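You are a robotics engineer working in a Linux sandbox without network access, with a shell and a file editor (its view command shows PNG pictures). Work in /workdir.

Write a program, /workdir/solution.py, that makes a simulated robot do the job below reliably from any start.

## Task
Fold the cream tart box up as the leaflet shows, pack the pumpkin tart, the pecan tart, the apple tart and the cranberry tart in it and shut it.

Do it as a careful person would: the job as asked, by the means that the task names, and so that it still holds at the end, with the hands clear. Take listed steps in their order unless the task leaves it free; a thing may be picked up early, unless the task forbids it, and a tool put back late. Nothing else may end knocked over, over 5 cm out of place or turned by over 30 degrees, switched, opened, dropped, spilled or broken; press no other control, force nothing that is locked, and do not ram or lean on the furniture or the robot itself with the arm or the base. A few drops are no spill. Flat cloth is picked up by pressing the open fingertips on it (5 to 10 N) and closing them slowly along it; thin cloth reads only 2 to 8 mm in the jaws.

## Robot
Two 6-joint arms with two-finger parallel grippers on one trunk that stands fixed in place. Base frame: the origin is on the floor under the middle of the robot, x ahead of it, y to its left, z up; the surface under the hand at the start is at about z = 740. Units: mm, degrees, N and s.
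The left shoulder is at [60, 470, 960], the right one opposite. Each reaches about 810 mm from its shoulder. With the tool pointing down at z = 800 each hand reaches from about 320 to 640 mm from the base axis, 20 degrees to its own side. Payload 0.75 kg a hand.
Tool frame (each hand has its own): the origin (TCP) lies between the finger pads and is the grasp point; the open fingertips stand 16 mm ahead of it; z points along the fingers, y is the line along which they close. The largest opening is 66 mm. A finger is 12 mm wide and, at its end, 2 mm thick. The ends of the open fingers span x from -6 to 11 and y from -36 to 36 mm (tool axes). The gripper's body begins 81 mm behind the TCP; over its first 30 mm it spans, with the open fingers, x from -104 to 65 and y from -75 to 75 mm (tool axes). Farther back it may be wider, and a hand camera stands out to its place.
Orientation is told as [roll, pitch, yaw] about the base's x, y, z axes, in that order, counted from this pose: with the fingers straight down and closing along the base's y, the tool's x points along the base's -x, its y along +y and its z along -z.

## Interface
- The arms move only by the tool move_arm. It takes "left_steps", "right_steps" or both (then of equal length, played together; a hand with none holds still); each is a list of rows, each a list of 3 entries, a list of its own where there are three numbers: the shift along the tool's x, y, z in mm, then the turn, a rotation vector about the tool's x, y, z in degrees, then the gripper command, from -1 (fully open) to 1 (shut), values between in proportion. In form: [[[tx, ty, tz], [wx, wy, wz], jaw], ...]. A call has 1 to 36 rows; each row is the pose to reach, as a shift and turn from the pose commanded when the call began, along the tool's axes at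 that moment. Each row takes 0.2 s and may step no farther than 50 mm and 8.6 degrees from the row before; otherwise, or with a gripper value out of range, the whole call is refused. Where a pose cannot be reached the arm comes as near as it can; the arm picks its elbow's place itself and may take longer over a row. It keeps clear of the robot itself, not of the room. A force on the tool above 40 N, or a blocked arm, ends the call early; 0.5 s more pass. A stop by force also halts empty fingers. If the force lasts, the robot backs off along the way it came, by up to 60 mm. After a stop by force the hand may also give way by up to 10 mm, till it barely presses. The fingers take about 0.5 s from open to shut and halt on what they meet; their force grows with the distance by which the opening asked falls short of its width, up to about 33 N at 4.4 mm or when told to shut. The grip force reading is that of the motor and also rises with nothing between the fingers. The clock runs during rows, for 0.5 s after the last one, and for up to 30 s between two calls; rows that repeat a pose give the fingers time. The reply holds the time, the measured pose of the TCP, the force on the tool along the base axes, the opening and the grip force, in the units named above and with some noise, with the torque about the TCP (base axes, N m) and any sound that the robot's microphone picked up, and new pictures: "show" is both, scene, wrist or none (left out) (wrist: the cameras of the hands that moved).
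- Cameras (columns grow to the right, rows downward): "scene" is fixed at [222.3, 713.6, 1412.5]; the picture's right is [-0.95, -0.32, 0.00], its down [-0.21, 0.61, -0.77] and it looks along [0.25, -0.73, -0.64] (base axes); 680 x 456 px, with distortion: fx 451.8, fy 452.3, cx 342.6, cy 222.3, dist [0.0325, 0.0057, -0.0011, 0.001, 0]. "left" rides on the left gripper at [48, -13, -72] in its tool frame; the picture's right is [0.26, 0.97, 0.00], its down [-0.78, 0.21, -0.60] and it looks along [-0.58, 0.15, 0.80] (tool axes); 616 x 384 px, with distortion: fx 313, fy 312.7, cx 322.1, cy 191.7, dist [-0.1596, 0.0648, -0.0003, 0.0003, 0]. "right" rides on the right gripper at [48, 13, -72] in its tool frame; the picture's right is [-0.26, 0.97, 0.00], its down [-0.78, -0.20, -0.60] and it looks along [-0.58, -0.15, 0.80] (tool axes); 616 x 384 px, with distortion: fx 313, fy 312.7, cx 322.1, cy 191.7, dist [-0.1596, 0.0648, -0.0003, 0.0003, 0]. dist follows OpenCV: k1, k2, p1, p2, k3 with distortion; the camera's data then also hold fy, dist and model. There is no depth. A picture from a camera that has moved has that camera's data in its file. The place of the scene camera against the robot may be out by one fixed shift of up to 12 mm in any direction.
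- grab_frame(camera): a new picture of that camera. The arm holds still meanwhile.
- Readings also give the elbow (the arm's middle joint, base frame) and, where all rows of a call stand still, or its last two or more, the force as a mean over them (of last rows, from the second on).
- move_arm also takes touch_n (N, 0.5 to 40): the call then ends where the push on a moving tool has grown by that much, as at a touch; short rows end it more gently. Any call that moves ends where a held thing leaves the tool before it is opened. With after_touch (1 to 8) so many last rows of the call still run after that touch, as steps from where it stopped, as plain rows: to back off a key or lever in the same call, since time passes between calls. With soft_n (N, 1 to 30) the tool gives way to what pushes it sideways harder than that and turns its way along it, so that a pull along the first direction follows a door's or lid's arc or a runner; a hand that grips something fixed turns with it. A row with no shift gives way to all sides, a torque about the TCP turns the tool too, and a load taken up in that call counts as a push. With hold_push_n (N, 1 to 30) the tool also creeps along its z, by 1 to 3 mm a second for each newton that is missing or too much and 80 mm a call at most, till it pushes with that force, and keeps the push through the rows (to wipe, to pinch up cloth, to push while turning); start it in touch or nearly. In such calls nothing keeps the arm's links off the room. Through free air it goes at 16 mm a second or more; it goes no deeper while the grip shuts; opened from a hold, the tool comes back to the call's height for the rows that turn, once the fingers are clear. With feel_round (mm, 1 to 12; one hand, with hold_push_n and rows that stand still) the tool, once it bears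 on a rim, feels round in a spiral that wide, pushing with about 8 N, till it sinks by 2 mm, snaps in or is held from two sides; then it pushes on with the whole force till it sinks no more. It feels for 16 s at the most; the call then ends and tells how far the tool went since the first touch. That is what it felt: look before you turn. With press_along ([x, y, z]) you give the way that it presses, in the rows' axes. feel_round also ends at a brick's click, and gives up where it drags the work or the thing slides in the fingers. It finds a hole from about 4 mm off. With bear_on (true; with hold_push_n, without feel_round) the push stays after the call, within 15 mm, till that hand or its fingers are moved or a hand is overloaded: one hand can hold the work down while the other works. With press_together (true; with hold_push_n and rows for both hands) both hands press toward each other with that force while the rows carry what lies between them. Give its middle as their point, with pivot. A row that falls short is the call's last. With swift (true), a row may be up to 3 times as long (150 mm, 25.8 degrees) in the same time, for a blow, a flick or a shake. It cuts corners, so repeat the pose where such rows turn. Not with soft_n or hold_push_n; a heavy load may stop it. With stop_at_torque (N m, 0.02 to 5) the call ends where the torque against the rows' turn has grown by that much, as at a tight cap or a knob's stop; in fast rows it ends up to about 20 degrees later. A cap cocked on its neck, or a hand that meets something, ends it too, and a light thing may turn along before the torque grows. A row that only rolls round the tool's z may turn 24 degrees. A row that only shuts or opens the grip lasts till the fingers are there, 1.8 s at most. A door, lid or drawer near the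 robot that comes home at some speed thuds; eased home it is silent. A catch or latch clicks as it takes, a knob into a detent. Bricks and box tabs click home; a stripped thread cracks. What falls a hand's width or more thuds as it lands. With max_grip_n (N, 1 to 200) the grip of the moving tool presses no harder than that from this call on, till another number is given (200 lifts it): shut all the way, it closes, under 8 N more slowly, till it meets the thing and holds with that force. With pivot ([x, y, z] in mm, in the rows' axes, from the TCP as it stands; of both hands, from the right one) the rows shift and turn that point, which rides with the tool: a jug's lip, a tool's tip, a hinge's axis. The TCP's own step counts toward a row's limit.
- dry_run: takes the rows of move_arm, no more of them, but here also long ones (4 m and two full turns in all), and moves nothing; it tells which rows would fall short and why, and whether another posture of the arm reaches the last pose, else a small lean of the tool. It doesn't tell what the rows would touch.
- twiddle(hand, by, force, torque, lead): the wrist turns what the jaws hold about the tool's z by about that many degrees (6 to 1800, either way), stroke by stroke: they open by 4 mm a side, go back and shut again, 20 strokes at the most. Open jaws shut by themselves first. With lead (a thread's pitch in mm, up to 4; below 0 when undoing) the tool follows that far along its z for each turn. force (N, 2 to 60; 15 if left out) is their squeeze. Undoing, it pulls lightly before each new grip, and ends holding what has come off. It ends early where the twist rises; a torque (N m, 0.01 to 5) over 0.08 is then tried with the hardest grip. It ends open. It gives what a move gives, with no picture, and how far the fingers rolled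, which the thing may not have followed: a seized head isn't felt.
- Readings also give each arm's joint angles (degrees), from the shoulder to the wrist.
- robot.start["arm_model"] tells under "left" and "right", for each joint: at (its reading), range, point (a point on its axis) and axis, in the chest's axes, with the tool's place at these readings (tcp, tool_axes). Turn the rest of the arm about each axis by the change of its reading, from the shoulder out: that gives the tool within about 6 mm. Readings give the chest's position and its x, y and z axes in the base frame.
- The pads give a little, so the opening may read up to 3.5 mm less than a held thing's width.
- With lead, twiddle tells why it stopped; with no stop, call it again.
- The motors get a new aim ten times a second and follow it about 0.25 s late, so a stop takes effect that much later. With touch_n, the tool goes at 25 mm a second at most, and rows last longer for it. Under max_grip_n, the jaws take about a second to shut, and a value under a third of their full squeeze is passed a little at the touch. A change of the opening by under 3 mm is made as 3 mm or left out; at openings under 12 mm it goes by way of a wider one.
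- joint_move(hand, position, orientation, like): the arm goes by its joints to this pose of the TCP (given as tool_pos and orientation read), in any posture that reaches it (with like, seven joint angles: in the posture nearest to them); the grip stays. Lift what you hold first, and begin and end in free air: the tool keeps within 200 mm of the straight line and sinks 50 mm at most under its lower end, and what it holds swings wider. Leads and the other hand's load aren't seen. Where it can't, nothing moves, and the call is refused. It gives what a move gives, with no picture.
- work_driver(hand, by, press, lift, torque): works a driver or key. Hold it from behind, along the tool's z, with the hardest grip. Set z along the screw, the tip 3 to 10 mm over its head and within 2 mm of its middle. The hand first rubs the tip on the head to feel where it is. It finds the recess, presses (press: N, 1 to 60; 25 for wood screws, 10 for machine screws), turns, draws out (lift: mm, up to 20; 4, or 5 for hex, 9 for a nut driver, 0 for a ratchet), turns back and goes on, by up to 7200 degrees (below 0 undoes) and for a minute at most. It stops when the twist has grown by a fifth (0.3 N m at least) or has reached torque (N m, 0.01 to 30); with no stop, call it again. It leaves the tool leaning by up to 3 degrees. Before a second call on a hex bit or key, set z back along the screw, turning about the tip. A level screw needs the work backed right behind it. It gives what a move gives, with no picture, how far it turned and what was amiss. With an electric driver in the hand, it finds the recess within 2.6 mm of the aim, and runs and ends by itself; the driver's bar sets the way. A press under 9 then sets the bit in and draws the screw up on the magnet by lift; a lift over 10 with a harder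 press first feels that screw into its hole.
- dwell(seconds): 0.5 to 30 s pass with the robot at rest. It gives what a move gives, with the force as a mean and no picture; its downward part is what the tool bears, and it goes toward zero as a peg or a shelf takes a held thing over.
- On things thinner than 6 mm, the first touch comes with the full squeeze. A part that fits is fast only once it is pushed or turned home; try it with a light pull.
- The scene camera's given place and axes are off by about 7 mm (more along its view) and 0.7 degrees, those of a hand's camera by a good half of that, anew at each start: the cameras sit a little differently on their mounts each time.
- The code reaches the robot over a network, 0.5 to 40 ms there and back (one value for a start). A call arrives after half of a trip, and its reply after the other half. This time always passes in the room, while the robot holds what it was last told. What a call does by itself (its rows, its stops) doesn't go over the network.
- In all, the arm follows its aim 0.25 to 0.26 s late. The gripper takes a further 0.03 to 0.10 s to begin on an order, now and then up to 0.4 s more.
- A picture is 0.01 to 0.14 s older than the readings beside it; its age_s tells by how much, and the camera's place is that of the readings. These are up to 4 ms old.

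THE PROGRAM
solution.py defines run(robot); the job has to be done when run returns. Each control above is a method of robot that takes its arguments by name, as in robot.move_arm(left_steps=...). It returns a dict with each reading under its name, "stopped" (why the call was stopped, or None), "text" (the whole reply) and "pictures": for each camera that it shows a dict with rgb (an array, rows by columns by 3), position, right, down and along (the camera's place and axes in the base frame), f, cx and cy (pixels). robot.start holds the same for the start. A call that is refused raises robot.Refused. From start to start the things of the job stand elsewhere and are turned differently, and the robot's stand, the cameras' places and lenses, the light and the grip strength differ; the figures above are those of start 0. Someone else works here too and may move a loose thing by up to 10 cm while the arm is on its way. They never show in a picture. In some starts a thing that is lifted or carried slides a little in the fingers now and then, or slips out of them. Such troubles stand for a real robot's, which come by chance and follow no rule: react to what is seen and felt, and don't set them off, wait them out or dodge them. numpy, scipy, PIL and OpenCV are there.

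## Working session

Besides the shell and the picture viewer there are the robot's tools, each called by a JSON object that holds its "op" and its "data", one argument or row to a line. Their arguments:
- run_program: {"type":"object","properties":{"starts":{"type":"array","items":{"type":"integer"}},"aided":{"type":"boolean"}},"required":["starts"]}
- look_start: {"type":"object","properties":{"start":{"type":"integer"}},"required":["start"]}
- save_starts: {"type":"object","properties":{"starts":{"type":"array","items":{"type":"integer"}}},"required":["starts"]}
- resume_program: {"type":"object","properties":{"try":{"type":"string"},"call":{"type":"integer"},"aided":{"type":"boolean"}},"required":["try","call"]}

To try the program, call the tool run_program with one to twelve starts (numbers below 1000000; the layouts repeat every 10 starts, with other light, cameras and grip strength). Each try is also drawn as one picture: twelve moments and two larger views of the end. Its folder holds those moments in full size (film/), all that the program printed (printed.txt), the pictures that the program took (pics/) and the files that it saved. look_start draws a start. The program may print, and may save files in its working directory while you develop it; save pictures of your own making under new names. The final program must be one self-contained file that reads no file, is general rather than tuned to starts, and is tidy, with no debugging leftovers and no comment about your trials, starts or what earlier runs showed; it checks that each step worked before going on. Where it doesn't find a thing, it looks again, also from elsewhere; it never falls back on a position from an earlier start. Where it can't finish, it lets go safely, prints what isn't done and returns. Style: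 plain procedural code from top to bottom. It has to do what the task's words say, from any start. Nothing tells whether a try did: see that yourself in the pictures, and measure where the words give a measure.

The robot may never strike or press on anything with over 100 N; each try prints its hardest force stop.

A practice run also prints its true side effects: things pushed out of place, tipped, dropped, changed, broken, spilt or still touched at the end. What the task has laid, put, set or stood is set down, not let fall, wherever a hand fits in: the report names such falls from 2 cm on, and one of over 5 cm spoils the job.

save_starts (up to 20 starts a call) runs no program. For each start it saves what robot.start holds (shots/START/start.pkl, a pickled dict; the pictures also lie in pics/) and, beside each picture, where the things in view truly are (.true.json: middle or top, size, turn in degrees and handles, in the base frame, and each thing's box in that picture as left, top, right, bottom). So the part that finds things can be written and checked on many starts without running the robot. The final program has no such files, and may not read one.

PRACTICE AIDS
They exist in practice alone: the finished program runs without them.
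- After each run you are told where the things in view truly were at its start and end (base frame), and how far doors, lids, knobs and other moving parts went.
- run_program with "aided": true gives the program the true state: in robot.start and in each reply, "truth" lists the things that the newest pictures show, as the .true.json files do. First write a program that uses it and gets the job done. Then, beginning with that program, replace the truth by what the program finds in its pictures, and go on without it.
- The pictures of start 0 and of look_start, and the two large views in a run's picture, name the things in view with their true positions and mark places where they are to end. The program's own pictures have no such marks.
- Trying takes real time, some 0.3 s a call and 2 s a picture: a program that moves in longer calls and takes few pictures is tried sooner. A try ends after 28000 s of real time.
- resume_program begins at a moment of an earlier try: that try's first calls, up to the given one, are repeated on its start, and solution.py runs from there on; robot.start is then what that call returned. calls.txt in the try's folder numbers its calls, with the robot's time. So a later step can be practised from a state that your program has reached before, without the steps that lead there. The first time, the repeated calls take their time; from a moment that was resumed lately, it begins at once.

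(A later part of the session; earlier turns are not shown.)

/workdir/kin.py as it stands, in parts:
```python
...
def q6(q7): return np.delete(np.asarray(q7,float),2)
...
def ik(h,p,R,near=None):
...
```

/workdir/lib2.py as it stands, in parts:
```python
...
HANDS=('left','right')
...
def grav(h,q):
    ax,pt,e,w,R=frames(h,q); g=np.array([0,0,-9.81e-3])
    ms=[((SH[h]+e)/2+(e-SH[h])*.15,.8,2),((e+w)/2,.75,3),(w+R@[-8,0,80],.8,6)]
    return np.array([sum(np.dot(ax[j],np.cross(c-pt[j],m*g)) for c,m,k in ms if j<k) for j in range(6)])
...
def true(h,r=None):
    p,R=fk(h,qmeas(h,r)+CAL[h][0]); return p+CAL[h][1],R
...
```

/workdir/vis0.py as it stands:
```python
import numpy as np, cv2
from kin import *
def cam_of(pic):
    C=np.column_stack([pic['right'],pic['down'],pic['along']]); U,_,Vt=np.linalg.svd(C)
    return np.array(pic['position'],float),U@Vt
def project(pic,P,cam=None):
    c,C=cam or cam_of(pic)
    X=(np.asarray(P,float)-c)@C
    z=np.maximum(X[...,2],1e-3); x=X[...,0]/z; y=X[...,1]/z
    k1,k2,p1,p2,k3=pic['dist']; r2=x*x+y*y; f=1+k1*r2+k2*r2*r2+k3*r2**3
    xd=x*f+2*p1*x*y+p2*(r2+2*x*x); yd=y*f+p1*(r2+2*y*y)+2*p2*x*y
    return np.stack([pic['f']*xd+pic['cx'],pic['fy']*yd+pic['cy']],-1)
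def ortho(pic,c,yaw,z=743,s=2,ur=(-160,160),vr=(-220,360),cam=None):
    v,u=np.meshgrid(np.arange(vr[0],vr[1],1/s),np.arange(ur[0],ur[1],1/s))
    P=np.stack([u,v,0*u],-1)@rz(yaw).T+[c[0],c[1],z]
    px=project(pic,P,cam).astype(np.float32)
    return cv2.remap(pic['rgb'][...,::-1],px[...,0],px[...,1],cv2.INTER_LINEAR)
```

{"op": "run_program", "data": {
  "starts": [0,6]
}}

```text
start 0: the program ran to its end; ended at 125 s after 62 calls; force stops 0; side effects: none; picture: runs/012_start0/film.png
truly, at the start (base frame, mm): cream tart box middle [425.0, 19.0, 741.0], turned 13.0 degrees; pumpkin tart middle [360.0, -273.0, 762.0], turned -77.0 degrees; cream tart box inside top [424.0, 21.0, 743.0], turned 13.0 degrees; pecan tart middle [379.0, -356.0, 762.0], turned -37.0 degrees; apple tart middle [454.0, -252.0, 762.0], turned 3.0 degrees; cranberry tart middle [472.0, -335.0, 762.0], turned 43.0 degrees; cream tart box left side middle [321.0, -5.0, 741.0], turned to 0.0 degrees (shut 90.0, open 0.0); cream tart box left front ear middle [345.0, -110.0, 741.0], turned to -0.0 degrees (shut 90.0, open 0.0); cream tart box left back ear middle [296.0, 99.0, 741.0], turned to 0.0 degrees (shut 90.0, open 0.0); cream tart box front wall middle [449.0, -85.0, 741.0], turned to -0.0 degrees (shut 90.0, open 0.0); cream tart box back wall middle [400.0, 124.0, 741.0], turned to -0.0 degrees (shut 90.0, open 0.0); cream tart box wall top middle [456.0, -113.0, 741.0], turned to -0.0 degrees (shut 90.0, open 0.0); cream tart box inner wall middle [463.0, -141.0, 741.0], turned to -0.0 degrees (shut 90.0, open 0.0); cream tart box left lid wing middle [282.0, 204.0, 741.0], turned to 0.0 degrees (shut 90.0, open 0.0); serving board middle [416.0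, -304.0, 746.0], turned -77.0 degrees; cream tart box right side middle [529.0, 44.0, 741.0], turned to -0.0 degrees (shut 90.0, open 0.0)
truly, at the end (base frame, mm): cream tart box middle [425.0, 19.0, 741.0], turned 13.0 degrees; pumpkin tart middle [360.0, -273.0, 762.0], turned -77.0 degrees; cream tart box inside top [424.0, 21.0, 743.0], turned 13.0 degrees; pecan tart middle [379.0, -356.0, 762.0], turned -37.0 degrees; apple tart middle [454.0, -252.0, 762.0], turned 3.0 degrees; cranberry tart middle [472.0, -335.0, 762.0], turned 43.0 degrees; cream tart box left front ear middle [345.0, -110.0, 741.0], turned to -0.0 degrees (shut 90.0, open 0.0); cream tart box lid flap middle [355.0, 318.0, 741.0], turned to 0.0 degrees (shut 90.0, open 0.0); cream tart box lid middle [377.0, 223.0, 741.0], turned to 0.0 degrees (shut 90.0, open 0.0); cream tart box left lid wing middle [282.0, 204.0, 741.0], turned to 0.0 degrees (shut 90.0, open 0.0); cream tart box right lid wing middle [470.0, 248.0, 741.0], turned to 0.0 degrees (shut 90.0, open 0.0); cream tart box left side middle [321.0, -5.0, 741.0], turned to 0.0 degrees (shut 90.0, open 0.0); cream tart box back wall middle [400.0, 124.0, 741.0], turned to -0.0 degrees (shut 90.0, open 0.0); cream tart box front wall middle [449.0, -85.0, 741.0], turned to -0.0 degrees (shut 90.0, open 0.0); cream tart box wall top middle [456.0, -113.0, 741.0], turned to -0.0 degrees (shut 90.0, open 0.0); cream tart box inner wall middle [463.0, -141.0, 741.0], turned to -0.0 degrees (shut 90.0, open 0.0)
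truly, parts that move: cream tart box left side turns from 90 (shut) to 0 (open) degrees: 0 at the start, 0 to 0 on the way, 0 at the end; cream tart box left front ear turns from 90 (shut) to 0 (open) degrees: -0 at the start, -0 to -0 on the way, -0 at the end; cream tart box left back ear turns from 90 (shut) to 0 (open) degrees: 0 at the start, 0 to 0 on the way, 0 at the end; cream tart box front wall turns from 90 (shut) to 0 (open) degrees: -0 at the start, -0 to -0 on the way, -0 at the end; cream tart box back wall turns from 90 (shut) to 0 (open) degrees: -0 at the start, -0 to -0 on the way, -0 at the end; cream tart box wall top turns from 90 (shut) to 0 (open) degrees: -0 at the start, -0 to -0 on the way, -0 at the end; cream tart box inner wall turns from 90 (shut) to 0 (open) degrees: -0 at the start, -0 to -0 on the way, -0 at the end; cream tart box left lid wing turns from 90 (shut) to 0 (open) degrees: 0 at the start, 0 to 0 on the way, 0 at the end

start 6: the program ran to its end; ended at 125 s after 62 calls; force stops 0; side effects: none; picture: runs/012_start6/film.png
truly, at the start (base frame, mm): cream tart box middle [419.0, 138.0, 741.0], turned 62.0 degrees; pumpkin tart middle [526.0, -133.0, 762.0], turned -38.0 degrees; cream tart box inside top [418.0, 139.0, 743.0], turned 62.0 degrees; pecan tart middle [594.0, -185.0, 762.0], turned 2.0 degrees; apple tart middle [585.0, -57.0, 762.0], turned 42.0 degrees; cranberry tart middle [653.0, -109.0, 762.0], turned 82.0 degrees; cream tart box back wall middle [325.0, 188.0, 741.0], turned to -0.0 degrees (shut 90.0, open 0.0); cream tart box right side middle [470.0, 233.0, 741.0], turned to -0.0 degrees (shut 90.0, open 0.0); cream tart box right back ear middle [375.0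, 283.0, 741.0], turned to 0.0 degrees (shut 90.0, open 0.0); cream tart box left side middle [369.0, 43.0, 741.0], turned to -0.0 degrees (shut 90.0, open 0.0); cream tart box left back ear middle [275.0, 94.0, 741.0], turned to 0.0 degrees (shut 90.0, open 0.0); cream tart box front wall middle [514.0, 88.0, 741.0], turned to -0.0 degrees (shut 90.0, open 0.0); cream tart box lid middle [234.0, 236.0, 741.0], turned to 0.0 degrees (shut 90.0, open 0.0); cream tart box right front ear middle [564.0, 182.0, 741.0], turned to -0.0 degrees (shut 90.0, open 0.0); cream tart box wall top middle [539.0, 74.0, 741.0], turned to -0.0 degrees (shut 90.0, open 0.0); cream tart box right lid wing middle [277.0, 323.0, 741.0], turned to 0.0 degrees (shut 90.0, open 0.0)
truly, at the end (base frame, mm): cream tart box middle [419.0, 138.0, 741.0], turned 62.0 degrees; pumpkin tart middle [526.0, -133.0, 762.0], turned -38.0 degrees; cream tart box inside top [418.0, 139.0, 743.0], turned 62.0 degrees; pecan tart middle [594.0, -185.0, 762.0], turned 2.0 degrees; apple tart middle [585.0, -57.0, 762.0], turned 42.0 degrees; cranberry tart middle [653.0, -109.0, 762.0], turned 82.0 degrees; cream tart box right back ear middle [375.0, 283.0, 741.0], turned to 0.0 degrees (shut 90.0, open 0.0); cream tart box back wall middle [325.0, 188.0, 741.0], turned to -0.0 degrees (shut 90.0, open 0.0); cream tart box right lid wing middle [277.0, 323.0, 741.0], turned to 0.0 degrees (shut 90.0, open 0.0); cream tart box right side middle [470.0, 233.0, 741.0], turned to -0.0 degrees (shut 90.0, open 0.0); cream tart box lid middle [234.0, 236.0, 741.0], turned to 0.0 degrees (shut 90.0, open 0.0); cream tart box left side middle [369.0, 43.0, 741.0], turned to -0.0 degrees (shut 90.0, open 0.0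); cream tart box left back ear middle [275.0, 94.0, 741.0], turned to 0.0 degrees (shut 90.0, open 0.0); cream tart box left front ear middle [464.0, -7.0, 741.0], turned to -0.0 degrees (shut 90.0, open 0.0); cream tart box left lid wing middle [186.0, 152.0, 741.0], turned to 0.0 degrees (shut 90.0, open 0.0); cream tart box lid flap middle [148.0, 282.0, 741.0], turned to 0.0 degrees (shut 90.0, open 0.0)
truly, parts that move: cream tart box back wall turns from 90 (shut) to 0 (open) degrees: -0 at the start, -0 to -0 on the way, -0 at the end; cream tart box right side turns from 90 (shut) to 0 (open) degrees: -0 at the start, -0 to -0 on the way, -0 at the end; cream tart box right back ear turns from 90 (shut) to 0 (open) degrees: 0 at the start, 0 to 0 on the way, 0 at the end; cream tart box left side turns from 90 (shut) to 0 (open) degrees: -0 at the start, -0 to -0 on the way, -0 at the end; cream tart box left back ear turns from 90 (shut) to 0 (open) degrees: 0 at the start, 0 to 0 on the way, 0 at the end; cream tart box front wall turns from 90 (shut) to 0 (open) degrees: -0 at the start, -0 to -0 on the way, -0 at the end; cream tart box lid turns from 90 (shut) to 0 (open) degrees: 0 at the start, 0 to 0 on the way, 0 at the end; cream tart box right front ear turns from 90 (shut) to 0 (open) degrees: -0 at the start, -0 to -0 on the way, -0 at the end
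```

```bash
cd /workdir; cat > t4.py <<'EOF'
from lib2 import *
import glob
np.set_printoptions(suppress=True,precision=3,linewidth=170)
for run in sorted(glob.glob('runs/*'))[-2:]:
  print(run,open(run+'/out.txt').read()[:600])
  L=[d for d in pickle.load(open(run+'/log.pkl','rb')) if d['tag']=='id']
  for h in HANDS:
    Q=np.array([q6(d[h+'_joint angles']) for d in L]); C=np.array([ik(h,*d['st']['cmd'][h]) for d in L]); G=np.array([grav(h,q) for q in Q])[1:]
    dQ=np.diff(Q,axis=0); E=(Q-C)[1:]
    for j in range(6):
        ok=np.abs(dQ[:,j])>.4; s=np.sign(dQ[ok,j]); g=G[ok,j]
        X=np.c_[g,0*g+1,-s,-s*np.abs(g)]; c=np.linalg.solve(X.T@X+1e-3*np.eye(4),X.T@E[ok,j])
        print(h[0],j,ok.sum(),'sag/G,const,fr,fr/G',c,'res',(E[ok,j]-X@c).std().round(3),'G',g.min().round(1),g.max().round(1))
EOF
python3 t4.py
```

```text
runs/012_start0 
l 0 55 sag/G,const,fr,fr/G [ 0.    -0.013  0.125  0.   ] res 0.095 G 0.0 0.0
l 1 47 sag/G,const,fr,fr/G [0.131 0.221 0.253 0.079] res 0.118 G 3.4 8.0
l 2 49 sag/G,const,fr,fr/G [ 0.21  -0.321 -0.37   0.252] res 0.154 G 2.3 3.3
l 3 57 sag/G,const,fr,fr/G [0.994 0.044 0.107 0.439] res 0.211 G -0.3 0.3
l 4 54 sag/G,const,fr,fr/G [0.19  0.03  0.213 0.302] res 0.19 G -0.3 0.3
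l 5 55 sag/G,const,fr,fr/G [ 3.227 -0.129  0.19  -2.092] res 0.3 G -0.0 0.0
r 0 51 sag/G,const,fr,fr/G [ 0.    -0.025  0.114  0.   ] res 0.121 G 0.0 0.0
r 1 51 sag/G,const,fr,fr/G [0.123 0.22  0.173 0.087] res 0.138 G 3.5 8.9
r 2 53 sag/G,const,fr,fr/G [ 0.192 -0.213 -0.047  0.152] res 0.219 G 1.9 3.4
r 3 52 sag/G,const,fr,fr/G [ 1.27  -0.026  0.157  0.071] res 0.279 G -0.2 0.2
r 4 55 sag/G,const,fr,fr/G [ 0.411 -0.013  0.179  0.477] res 0.19 G -0.2 0.3
r 5 58 sag/G,const,fr,fr/G [ 1.707 -0.037  0.273  0.024] res 0.266 G -0.0 0.0
runs/012_start6 
l 0 55 sag/G,const,fr,fr/G [0.    0.006 0.095 0.   ] res 0.094 G 0.0 0.0
l 1 46 sag/G,const,fr,fr/G [0.147 0.135 0.18  0.093] res 0.099 G 3.4 8.0
l 2 49 sag/G,const,fr,fr/G [0.038 0.179 0.168 0.098] res 0.126 G 2.3 3.3
l 3 55 sag/G,const,fr,fr/G [ 0.881 -0.044  0.051  0.814] res 0.184 G -0.3 0.3
l 4 54 sag/G,const,fr,fr/G [ 0.349  0.055  0.389 -0.77 ] res 0.168 G -0.3 0.3
l 5 56 sag/G,const,fr,fr/G [ 3.586 -0.031  0.23  -2.918] res 0.231 G -0.0 0.0
r 0 51 sag/G,const,fr,fr/G [ 0.    -0.017  0.138  0.   ] res 0.096 G 0.0 0.0
r 1 51 sag/G,const,fr,fr/G [0.145 0.132 0.068 0.109] res 0.11 G 3.5 8.9
r 2 53 sag/G,const,fr,fr/G [0.098 0.023 0.375 0.026] res 0.19 G 1.9 3.4
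r 3 52 sag/G,const,fr,fr/G [ 0.943 -0.018  0.234 -0.492] res 0.228 G -0.2 0.2
r 4 53 sag/G,const,fr,fr/G [ 0.556  0.016  0.206 -0.008] res 0.193 G -0.2 0.3
r 5 57 sag/G,const,fr,fr/G [ 6.398 -0.093  0.104  4.29 ] res 0.245 G -0.0 0.0
```

```bash
cd /workdir; ls; cat kin.py; cat lib2.py; cat solution.py
```

```text
__pycache__
fit0.pkl
fit0.py
fit1.pkl
fit1.py
fit2.py
fit3.py
kin.py
lib0.py
lib1.py
lib2.py
m.py
mont.py
o.sh
pics
runs
shots
solution.py
start0
t1.py
t2.py
t3.py
t4.py
v
vis0.py
import numpy as np
from scipy.spatial.transform import Rotation as Rot
R0 = np.diag([-1., 1., -1.])
def rot_of(o): return Rot.from_euler('xyz', o, degrees=True).as_matrix() @ R0
def ori_of(R): return Rot.from_matrix(R @ R0.T).as_euler('xyz', degrees=True)
def rx(a): a=np.radians(a); c,s=np.cos(a),np.sin(a); return np.array([[1,0,0],[0,c,-s],[0,s,c]])
def ry(a): a=np.radians(a); c,s=np.cos(a),np.sin(a); return np.array([[c,0,s],[0,1,0],[-s,0,c]])
def rz(a): a=np.radians(a); c,s=np.cos(a),np.sin(a); return np.array([[c,-s,0],[s,c,0],[0,0,1]])
def unit(v): v=np.asarray(v,float); return v/np.linalg.norm(v)
SH={'left':np.array([60,470,960.]),'right':np.array([60,-470,960.])}
SG={'left':-1,'right':1}
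L1,L2,L3,BEND=np.hypot(300,60),300.,199.8,np.degrees(np.arctan2(60,300))
LO=np.array([-175,-104,2,-175,-105,-175.]); HI=np.array([175,70,178,175,126,175.])
def q6(q7): return np.delete(np.asarray(q7,float),2)
def fk(h,q,full=False):
    s=SG[h]
    A=rz(s*q[0])@ry(q[1]); e=SH[h]+A@[60,0,300]
    B=A@ry(q[2]); w=e+B@[0,0,L2]
    R=B@rz(s*q[3])@ry(q[4])@rz(s*q[5])
    p=w+R[:,2]*L3
    return (p,R,e,w) if full else (p,R)
def ik(h,p,R,near=None):
    s=SG[h]; w=np.asarray(p)-R[:,2]*L3-SH[h]
    r=np.hypot(w[0],w[1]); d=np.linalg.norm(w)
    c=(d*d-L1*L1-L2*L2)/(2*L1*L2)
    if abs(c)>1: return None
    el=np.degrees(np.arccos(c))
    a=np.degrees(np.arctan2(r,w[2])-np.arctan2(L2*np.sin(np.radians(el)),L1+L2*c))
    q1=s*np.degrees(np.arctan2(w[1],w[0])); q2=a-BEND; q3=el+BEND
    M=(rz(s*q1)@ry(q2+q3)).T@R
    q5=np.degrees(np.arccos(np.clip(M[2,2],-1,1)))
    q4=s*np.degrees(np.arctan2(M[1,2],M[0,2])); q7=s*np.degrees(np.arctan2(M[2,1],-M[2,0]))
    A=np.array([q1,q2,q3,q4,q5,q7])
    if near is not None:
        wrap=lambda x:(x+180)%360-180
        Bq=np.array([q1,q2,q3,wrap(q4+180),-q5,wrap(q7+180)])
        if np.abs(Bq-near).sum()<np.abs(A-near).sum(): return Bq
    return A
def reach(h,p,R): return np.linalg.norm(np.asarray(p)-R[:,2]*L3-SH[h])
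def tool(z,x=None,y=None):
    z=unit(z)
    if x is not None:
        x=unit(x-z*np.dot(x,z)); return np.column_stack([x,np.cross(z,x),z])
    y=unit(y-z*np.dot(y,z)); return np.column_stack([np.cross(y,z),y,z])
import numpy as np, cv2, time, json, pickle, os, sys
from kin import *
from vis0 import *
np.set_printoptions(suppress=True,precision=1,linewidth=170)
class S: pass
st = S()
HANDS=('left','right')
CAL={'left':(np.array([-0.3,0.51,-0.59,-0.22,-1.99,5.39]),np.array([-11.48,-0.34,-0.51])),
     'right':(np.array([0.21,0,-0.21,0.17,-2.29,4.14]),np.array([-7.45,-1.01,0.22]))}
CO=np.array([.4,.22,.25,.5,.35,.5])
FR=np.array([.12,.70,.37,.1,.27,.1])
def frames(h,q):
    s=SG[h]; A0=rz(s*q[0]); A=A0@ry(q[1]); e=SH[h]+A@[60,0,300]; B=A@ry(q[2]); w=e+B@[0,0,L2]
    B2=B@rz(s*q[3]); B3=B2@ry(q[4]); R=B3@rz(s*q[5])
    ax=np.array([[0,0,s],A0[:,1],A0[:,1],s*B[:,2],B2[:,1],s*R[:,2]]); pt=np.array([SH[h],SH[h],e,w,w,w])
    return ax,pt,e,w,R
def grav(h,q):
    ax,pt,e,w,R=frames(h,q); g=np.array([0,0,-9.81e-3])
    ms=[((SH[h]+e)/2+(e-SH[h])*.15,.8,2),((e+w)/2,.75,3),(w+R@[-8,0,80],.8,6)]
    return np.array([sum(np.dot(ax[j],np.cross(c-pt[j],m*g)) for c,m,k in ms if j<k) for j in range(6)])
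def sag(h,q): return np.array([0,1.09,.25,0,.2,0])+st.bias[h]
def qmeas(h,r=None):
    r=r or st.last; q=q6(r[h+'_joint angles']); return q
def true(h,r=None):
    p,R=fk(h,qmeas(h,r)+CAL[h][0]); return p+CAL[h][1],R
def qof(h,p,R,near=None):
    q=ik(h,np.asarray(p)-CAL[h][1],R,near); 
    return None if q is None else q-CAL[h][0]
def init(robot,state=None):
    sys.stdout=open('out.txt','w',buffering=1)
    st.robot=robot; st.last=robot.start; st.log=[]; st.ncall=0
    st.bias={h:np.zeros(6) for h in HANDS}; st.s={h:np.zeros(6) for h in HANDS}
    st.des={h:true(h) for h in HANDS}; st.qd={h:qmeas(h) for h in HANDS}
    st.cmd={h:fk(h,qmeas(h)-sag(h,0)) for h in HANDS}
    st.force={h:np.zeros(3) for h in HANDS}; st.jaw={h:-1. for h in HANDS}; st.box=(np.array([425,19.3,740.]),13.2)
    if state:
        run,n=state; d=[d for d in pickle.load(open(f'/workdir/runs/{run}/log.pkl','rb')) if d['n']==n][-1]
        for k,v in d['st'].items(): setattr(st,k,v)
        st.ncall=n
    rec(robot.start,'start')
def sync(h,p,R):
    q=qof(h,p,R); s=np.sign(q-qmeas(h)); pc,Rc=fk(h,q-sag(h,q)+FR*s)
    r=st.last=st.robot.joint_move(hand=h,position=pc.tolist(),orientation=ori_of(Rc).tolist()); st.ncall+=1
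    st.cmd[h]=(pc,Rc); st.des[h]=(np.array(p,float),R); st.qd[h]=q; st.s[h]=s; rec(r,'sync')
def ang(Ra,Rb): return np.degrees(Rot.from_matrix(Ra.T@Rb).magnitude())
def lerp(a,b,t):
    return (a[0]+(b[0]-a[0])*t, a[1]@Rot.from_rotvec(Rot.from_matrix(a[1].T@b[1]).as_rotvec()*t).as_matrix(), a[2]+(b[2]-a[2])*t)
def play(paths, step=25., turn=6., show=None, hold=0, tag='', force=None, ramp=4, **kw):
    cur={h:st.des[h]+(st.jaw[h],) for h in paths}
    rows={h:[] for h in paths}
    for i in range(len(next(iter(paths.values())))):
        nxt={}
        for h in paths:
            p,R,j=paths[h][i]
            nxt[h]=(cur[h][0] if p is None else np.array(p,float), cur[h][1] if R is None else R, cur[h][2] if j is None else j)
        n=max(1,*[int(np.ceil(max(np.linalg.norm(nxt[h][0]-cur[h][0])/step, ang(nxt[h][1],cur[h][1])/turn)-1e-6)) for h in paths])
        for h in paths: rows[h]+= [lerp(cur[h],nxt[h],k/n) for k in range(1,n+1)]
        cur=nxt
    cmds={}
    for h in paths:
        rows[h]+=[rows[h][-1]]*hold; cmds[h]=[]; qp=st.qd[h]; s=st.s[h]
        for p,R,j in rows[h]:
            q=qof(h,p,R,qp)
            if q is None or (q<LO).any() or (q>HI).any(): raise RuntimeError(f'unreachable {tag} {h} {p} {reach(h,p,R)} {q}')
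            s=np.clip(s+(q-qp)/.15,-1,1); qp=q
            F0=st.force[h]; F1=np.array((force or {}).get(h,F0),float); F=F0+(F1-F0)*min(1,(len(cmds[h])+1)/max(1,min(ramp,len(rows[h]))))
            ax,pt,e,w,Rq=frames(h,q); tau=np.cross(ax,fk(h,q)[0]+Rq[:,2]*16-pt)@F/1000
            s=s*max(0,1-np.linalg.norm(F)/6)
            cmds[h].append(fk(h,q-sag(h,q)+FR*s+CO*tau)+(j,q,s))
    N=len(rows[h])
    for h in force or {}: st.force[h]=np.array(force[h],float)
    for a in range(0,N,36):
        args={}
        for h in paths:
            p0,Rc=st.cmd[h]
            args[h+'_steps']=[[(Rc.T@(p-p0)).tolist(), Rot.from_matrix(Rc.T@R).as_rotvec(degrees=True).tolist(), float(np.clip(j,-1,1))] for p,R,j,q,s in cmds[h][a:a+36]]
        if show and a+36>=N: args['show']=show
        r=st.last=st.robot.move_arm(**args,**kw); st.ncall+=1
        short=[l for l in r['text'].split('\n') if 'out of reach' in l or 'sound' in l.lower() or 'heard' in l]
        for h in paths:
            k=min(a+36,N)-1; p,R,j,q,s=cmds[h][k]; st.cmd[h]=(p,R); st.jaw[h]=j; st.qd[h]=q; st.s[h]=s; st.des[h]=rows[h][k][:2]
            if r['stopped'] or any('out of reach' in l for l in short): st.cmd[h]=fk(h,qmeas(h)-sag(h,0)); st.des[h]=true(h); st.qd[h]=qmeas(h); st.s[h]=0*s
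        rec(r,tag)
        if r['stopped'] or short: print('  !!',tag,r['stopped'],short)
        if r['stopped']: break
    return r
def rec(r,tag=''):
    import copy
    d=dict(r); d['tag']=tag; d['n']=st.ncall
    d['st']=copy.deepcopy({k:getattr(st,k) for k in ('cmd','des','qd','s','jaw','bias','box','force')})
    d['state']={k:st.last[k] for k in st.last if k.startswith(('left_','right_'))}
    st.log.append(d)
def save(): pickle.dump(st.log,open('log.pkl','wb'))
def go(h,p=None,R=None,jaw=None,**kw): return play({h:[(p,R,jaw)]},**kw)
def grab(c,tag=''):
    r=st.robot.grab_frame(camera=c); st.ncall+=1; rec(r,tag); return r
def B(*p): return st.box[0]+rz(st.box[1])@np.array(p if len(p)==3 else p[0],float)
def D(*p): return rz(st.box[1])@np.array(p if len(p)==3 else p[0],float)
def inB(P): return (np.asarray(P)-st.box[0])@rz(st.box[1])
def jaw_of(w): return 1-2*w/66.
def at(P,R,local,jaw=None): return (np.asarray(P)-R@np.asarray(local,float),R,jaw)
def lowtip(R,y):
    """tool-frame corner of the finger at y that is lowest"""
    c=[np.array([x,y+np.sign(y)*dy,16.]) for x in (-3,8) for dy in (0,2)] if y else [np.array([x,dy,16.]) for x in (-3,8) for dy in (-2,2)]
    return min(c,key=lambda c:(R@c)[2])
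def angles(r=None):
    r=r or st.last; t=r.get('truth') or []
    sh=lambda n:''.join(w[0] for w in n.split()[3:]).upper()
    b=[x for x in t if x['name']=='cream tart box']
    return ' '.join(sorted(f"{sh(x['name'])}={x['now']:.0f}" for x in t if 'now' in x and abs(x['now'])>.6))+(f" box {b[0]['centre']} y{b[0]['yaw']:.0f} t{b[0]['tilt']}" if b else '')
def rep(h,local,tag=''):
    p,R=true(h); pd,Rd=st.des[h]
    print(st.ncall,tag,h[0],'tip',inB(p+R@local),'err',D(0,0,0)+(p+R@local-pd-Rd@local)@rz(st.box[1]),'F',np.array(st.last[h+'_force'])@rz(st.box[1]),'o',st.last[h+'_opening'],angles())
def boxtruth():
    b=[x for x in st.last['truth'] if x['name']=='cream tart box'][0]
    st.box=(np.array(b['centre'][:2]+[740.]),b['yaw'])
def guard(f):
    def run(robot):
        try: f(robot)
        except Exception:
            import traceback; traceback.print_exc(file=sys.stdout)
        save()
    return run
import sys; sys.path.insert(0,'/workdir')
from lib2 import *
@guard
def run(robot):
    init(robot); rng=np.random.default_rng(1)
    for h in HANDS:
        sync(h,np.array([380,-SG[h]*200,900.]),tool([.1,SG[h]*.2,-1],x=np.array([-1.,0,0])))
    for k in range(60):
        paths={}
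        for h in HANDS:
            q0=st.qd[h]
            while True:
                if k%3==0:
                    p=np.array([rng.uniform(280,480),-SG[h]*rng.uniform(90,330),rng.uniform(830,900)])
                    R=tool([rng.uniform(-.5,.6),SG[h]*rng.uniform(-.3,.8),-1],x=rz(rng.uniform(-60,60))@[-1.,0,0]); q=qof(h,p,R)
                else: q=q0+rng.uniform(-1,1,6)*[2,2,2,4,4,4]
                if q is None: continue
                p,R=fk(h,q+CAL[h][0])
                if reach(h,p,R)<598 and 20<q[4]<118 and q[1]<66 and abs(q[3])<100 and abs(q[5])<150 and p[2]>815: break
            n=8 if k%3==0 else 2
            paths[h]=[(lambda a:(a[0]+CAL[h][1],a[1],-1))(fk(h,CAL[h][0]+q0+(q-q0)*s)) for s in np.linspace(0,1,n+1)[1:]]
        play(paths,tag='id',hold=k%2)
```

View /workdir/start0/pics/000_scene.png

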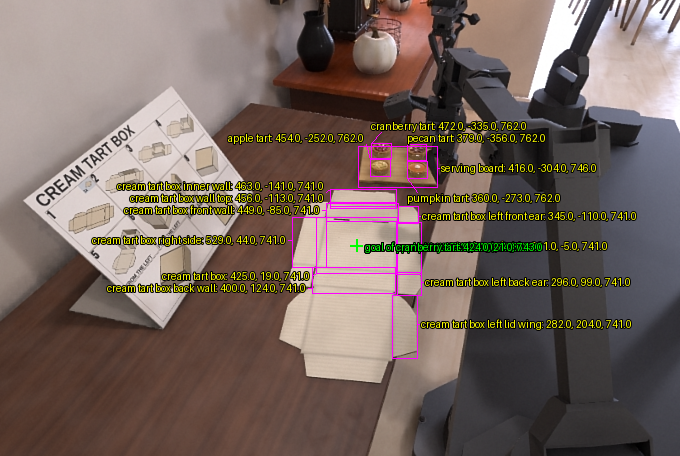

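```bash
cd /workdir; ls v shots/0 shots/0/pics; python3 -c "
import json,glob
for f in sorted(glob.glob('shots/0/pics/*scene*.true.json')):
    d=json.load(open(f))
    for x in (d if isinstance(d,list) else d.get('things',d)): print(x)
"; cat vis0.py lib1.py m.py mont.py o.sh
```

```text
shots/0:
pics
start.pkl

shots/0/pics:
000_left.json
000_left.png
000_left.true.json
000_right.json
000_right.png
000_right.true.json
000_scene.json
000_scene.png
000_scene.true.json

v:
a.png
b.png
c.png
{'name': 'cream tart box', 'centre': [425.0, 19.0, 741.0], 'size': [163.0, 163.0, 3.0], 'yaw': 13.0, 'tilt': 0, 'foot_top_z': [740.0, 743.0], 'box': [316, 217, 397, 273]}
{'name': 'pumpkin tart', 'centre': [360.0, -273.0, 762.0], 'size': [52.0, 52.0, 20.0], 'yaw': -77.0, 'tilt': 0, 'foot_top_z': [752.0, 772.0], 'box': [407, 161, 427, 178]}
{'name': 'cream tart box inside', 'top': [424.0, 21.0, 743.0], 'size': [136.0, 126.0], 'yaw': 13.0}
{'name': 'pecan tart', 'centre': [379.0, -356.0, 762.0], 'size': [52.0, 52.0, 20.0], 'yaw': -37.0, 'tilt': 0, 'foot_top_z': [752.0, 772.0], 'box': [407, 144, 426, 160]}
{'name': 'apple tart', 'centre': [454.0, -252.0, 762.0], 'size': [52.0, 52.0, 20.0], 'yaw': 3.0, 'tilt': 0, 'foot_top_z': [752.0, 772.0], 'box': [370, 159, 390, 176]}
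{'name': 'cranberry tart', 'centre': [472.0, -335.0, 762.0], 'size': [52.0, 52.0, 20.0], 'yaw': 43.0, 'tilt': 0, 'foot_top_z': [752.0, 772.0], 'box': [371, 143, 391, 158]}
{'name': 'cream tart box left side', 'centre': [321.0, -5.0, 741.0], 'moves': 'turns', 'axis': [-0.23, 0.97, 0.0], 'pivot': [345.0, 1.0, 741.0], 'now': 0.0, 'shut_open': [90.0, 0.0], 'box': [396, 222, 421, 274]}
{'name': 'cream tart box left front ear', 'centre': [345.0, -110.0, 741.0], 'handles': [[360.0, -129.0, 741.0]], 'moves': 'turns', 'axis': [-0.97, -0.23, 0.0], 'pivot': [338.0, -81.0, 741.0], 'now': -0.0, 'shut_open': [90.0, 0.0], 'box': [398, 206, 418, 223]}
{'name': 'cream tart box left back ear', 'centre': [296.0, 99.0, 741.0], 'handles': [[301.0, 123.0, 741.0]], 'moves': 'turns', 'axis': [0.97, 0.23, 0.0], 'pivot': [302.0, 71.0, 741.0], 'now': 0.0, 'shut_open': [90.0, 0.0], 'box': [397, 272, 421, 295]}
{'name': 'cream tart box front wall', 'centre': [449.0, -85.0, 741.0], 'moves': 'turns', 'axis': [-0.97, -0.23, 0.0], 'pivot': [444.0, -60.0, 741.0], 'now': -0.0, 'shut_open': [90.0, 0.0], 'box': [326, 203, 398, 221]}
{'name': 'cream tart box back wall', 'centre': [400.0, 124.0, 741.0], 'moves': 'turns', 'axis': [0.97, 0.23, 0.0], 'pivot': [406.0, 99.0, 741.0], 'now': -0.0, 'shut_open': [90.0, 0.0], 'box': [312, 267, 395, 293]}
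{'name': 'cream tart box wall top', 'centre': [456.0, -113.0, 741.0], 'moves': 'turns', 'axis': [-0.97, -0.23, 0.0], 'pivot': [455.0, -110.0, 741.0], 'now': -0.0, 'shut_open': [90.0, 0.0], 'box': [330, 202, 396, 208]}
{'name': 'cream tart box inner wall', 'centre': [463.0, -141.0, 741.0], 'handles': [[466.0, -157.0, 741.0]], 'moves': 'turns', 'axis': [-0.97, -0.23, 0.0], 'pivot': [457.0, -116.0, 741.0], 'now': -0.0, 'shut_open': [90.0, 0.0], 'box': [330, 189, 396, 206]}
{'name': 'cream tart box left lid wing', 'centre': [282.0, 204.0, 741.0], 'handles': [[264.0, 212.0, 741.0]], 'moves': 'turns', 'axis': [-0.23, 0.97, 0.0], 'pivot': [302.0, 206.0, 741.0], 'now': 0.0, 'shut_open': [90.0, 0.0], 'box': [392, 295, 417, 358]}
{'name': 'serving board', 'centre': [416.0, -304.0, 746.0], 'size': [170.0, 200.0, 12.0], 'yaw': -77.0, 'tilt': 0, 'foot_top_z': [740.0, 752.0], 'box': [358, 146, 437, 187]}
{'name': 'cream tart box right side', 'centre': [529.0, 44.0, 741.0], 'moves': 'turns', 'axis': [0.23, -0.97, 0.0], 'pivot': [504.0, 38.0, 741.0], 'now': -0.0, 'shut_open': [90.0, 0.0], 'box': [292, 217, 326, 267]}
import numpy as np, cv2
from kin import *
def cam_of(pic):
    C=np.column_stack([pic['right'],pic['down'],pic['along']]); U,_,Vt=np.linalg.svd(C)
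    return np.array(pic['position'],float),U@Vt
def project(pic,P,cam=None):
    c,C=cam or cam_of(pic)
    X=(np.asarray(P,float)-c)@C
    z=np.maximum(X[...,2],1e-3); x=X[...,0]/z; y=X[...,1]/z
    k1,k2,p1,p2,k3=pic['dist']; r2=x*x+y*y; f=1+k1*r2+k2*r2*r2+k3*r2**3
    xd=x*f+2*p1*x*y+p2*(r2+2*x*x); yd=y*f+p1*(r2+2*y*y)+2*p2*x*y
    return np.stack([pic['f']*xd+pic['cx'],pic['fy']*yd+pic['cy']],-1)
def ortho(pic,c,yaw,z=743,s=2,ur=(-160,160),vr=(-220,360),cam=None):
    v,u=np.meshgrid(np.arange(vr[0],vr[1],1/s),np.arange(ur[0],ur[1],1/s))
    P=np.stack([u,v,0*u],-1)@rz(yaw).T+[c[0],c[1],z]
    px=project(pic,P,cam).astype(np.float32)
    return cv2.remap(pic['rgb'][...,::-1],px[...,0],px[...,1],cv2.INTER_LINEAR)
import numpy as np, cv2, time, json, pickle, os
from kin import *
class S: pass
st = S()
HANDS=('left','right')
CAM={'left':(np.array([48,-13,-72.]),np.array([[0.2588,0.9659,0],[-0.775,0.2077,-0.597],[-0.5766,0.1545,0.8023]]).T),
     'right':(np.array([48,13,-72.]),np.array([[-0.2588,0.9659,0],[-0.775,-0.2077,-0.597],[-0.5766,-0.1545,0.8023]]).T)}
def init(robot):
    st.robot = robot; st.last = robot.start; st.log=[]
    st.cmd = {h: meas(h) for h in HANDS}
    st.jaw = {h: 1-2*robot.start[h+'_opening']/66. if robot.start[h+'_opening']<65 else -1. for h in HANDS}
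def meas(h,r=None):
    r=r or st.last
    return np.array(r[h+'_tool_pos'], float), rot_of(r[h+'_orientation'])
def ang(Ra,Rb): return np.degrees(Rot.from_matrix(Ra.T@Rb).magnitude())
def lerp(a,b,t):
    return (a[0]+(b[0]-a[0])*t, a[1]@Rot.from_rotvec(Rot.from_matrix(a[1].T@b[1]).as_rotvec()*t).as_matrix(), a[2]+(b[2]-a[2])*t)
def play(paths, step=30., turn=8., show=None, hold=0, tag='', **kw):
    """paths: hand -> list of (p,R,jaw), equal lengths"""
    cur={h:(st.cmd[h][0],st.cmd[h][1],st.jaw[h]) for h in paths}
    rows={h:[] for h in paths}
    for i in range(len(next(iter(paths.values())))):
        nxt={}
        for h in paths:
            p,R,j=paths[h][i]
            nxt[h]=(cur[h][0] if p is None else np.array(p,float), cur[h][1] if R is None else R, cur[h][2] if j is None else j)
        n=max(1,*[int(np.ceil(max(np.linalg.norm(nxt[h][0]-cur[h][0])/step, ang(nxt[h][1],cur[h][1])/turn)-1e-6)) for h in paths])
        for h in paths: rows[h]+= [lerp(cur[h],nxt[h],k/n) for k in range(1,n+1)]
        cur=nxt
    for h in paths:
        rows[h]+=[rows[h][-1]]*hold
        bad=[i for i,(p,R,j) in enumerate(rows[h]) if ik(h,p,R) is None]
        if bad: print('UNREACHABLE',tag,h,bad,max(reach(h,p,R) for p,R,j in rows[h]))
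    N=len(rows[h])
    for a in range(0,N,36):
        args={}
        for h in paths:
            p0,Rc=st.cmd[h]
            args[h+'_steps']=[[(Rc.T@(p-p0)).tolist(), Rot.from_matrix(Rc.T@R).as_rotvec(degrees=True).tolist(), float(np.clip(j,-1,1))] for p,R,j in rows[h][a:a+36]]
        if show and a+36>=N: args['show']=show
        r=st.last=st.robot.move_arm(**args,**kw)
        short=[l for l in r['text'].split('\n') if 'out of reach' in l or 'sound' in l.lower() or 'heard' in l]
        for h in paths:
            p,R,j=rows[h][min(a+36,N)-1]; st.cmd[h]=(p,R); st.jaw[h]=j
            if r['stopped'] or any('out of reach' in l for l in short): st.cmd[h]=meas(h)
        rec(r,tag)
        if r['stopped'] or short: print('  !!',tag,r['stopped'],short)
        if r['stopped']: break
    return r
def rec(r,tag=''):
    d={k:v for k,v in r.items() if k!='text'}; d['cmd']=dict(st.cmd); d['tag']=tag; d['text']=r['text']
    d['state']={k:st.last[k] for k in st.last if k.startswith(('left_','right_'))}
    st.log.append(d)
def save(): pickle.dump(st.log,open('log.pkl','wb'))
def go(h,p=None,R=None,jaw=None,**kw): return play({h:[(p,R,jaw)]},**kw)
def grab(c,tag=''):
    r=st.robot.grab_frame(camera=c); rec(r,tag); return r
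def look_pose(h,cam,target,xhint):
    """tool pose so the camera is at cam looking at target, picture's up toward xhint"""
    al=unit(np.array(target,float)-cam); dn=-np.array(xhint,float); dn=unit(dn-al*np.dot(al,dn)); C=np.column_stack([np.cross(dn,al),dn,al])
    U,_,Vt=np.linalg.svd(C@CAM[h][1].T); R=U@Vt
    return np.array(cam,float)-R@CAM[h][0],R
import sys,cv2,pickle,glob,numpy as np
from mont import mont
# m.py cols scale [run] : all pictures (or those of calls n) of a run's log
args=sys.argv[1:]; cols=int(args[0]); scale=float(args[1]); rest=args[2:]
run=sorted(glob.glob('runs/*'))[-1]
if rest and rest[0][0]=='r': run=glob.glob(f'runs/{int(rest[0][1:]):03d}_*')[0]; rest=rest[1:]
L=pickle.load(open(run+'/log.pkl','rb')); ims=[]
for d in L:
    for c,p in d['pictures'].items():
        if (not rest and d['tag']!='start') or str(d['n']) in rest or f"{d['n']}{c[0]}" in rest or (c[0] in rest and d['tag']!='start'):
            im=(255*(p['rgb'][...,::-1]/255.)**.75).astype(np.uint8).copy(); cv2.putText(im,f"{d['n']} {c} {d['tag']}",(5,20),0,.7,(0,255,255),2); ims.append(im)
mont(ims,cols,scale=scale); print(len(ims))
import sys,cv2,numpy as np,glob,pickle
# mont.py run cols scale idx:cam ...
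def mont(ims,cols,out='v/a.png',scale=1):
    ims=[cv2.resize(i,None,fx=scale,fy=scale,interpolation=cv2.INTER_AREA if scale<1 else cv2.INTER_CUBIC) for i in ims]
    H=max(i.shape[0] for i in ims);W=max(i.shape[1] for i in ims)
    rows=-(-len(ims)//cols); M=np.zeros((rows*H,cols*W,3),np.uint8)
    for k,i in enumerate(ims): M[k//cols*H:k//cols*H+i.shape[0],k%cols*W:k%cols*W+i.shape[1]]=i
    cv2.imwrite(out,M)
if __name__=='__main__':
    run=glob.glob(f'runs/{int(sys.argv[1]):03d}_*')[0]
    ims=[]
    for a in sys.argv[4:]:
        for f in sorted(glob.glob(f'{run}/pics/{a}*.png')):
            im=cv2.imread(f); cv2.putText(im,f.split('/')[-1][:-4],(5,18),0,0.6,(0,255,255),2); ims.append(im)
    mont(ims,int(sys.argv[2]),scale=float(sys.argv[3]))
#!/bin/bash
r=$(ls -d /workdir/runs/* | tail -1); echo $r; cat $r/out.txt
```

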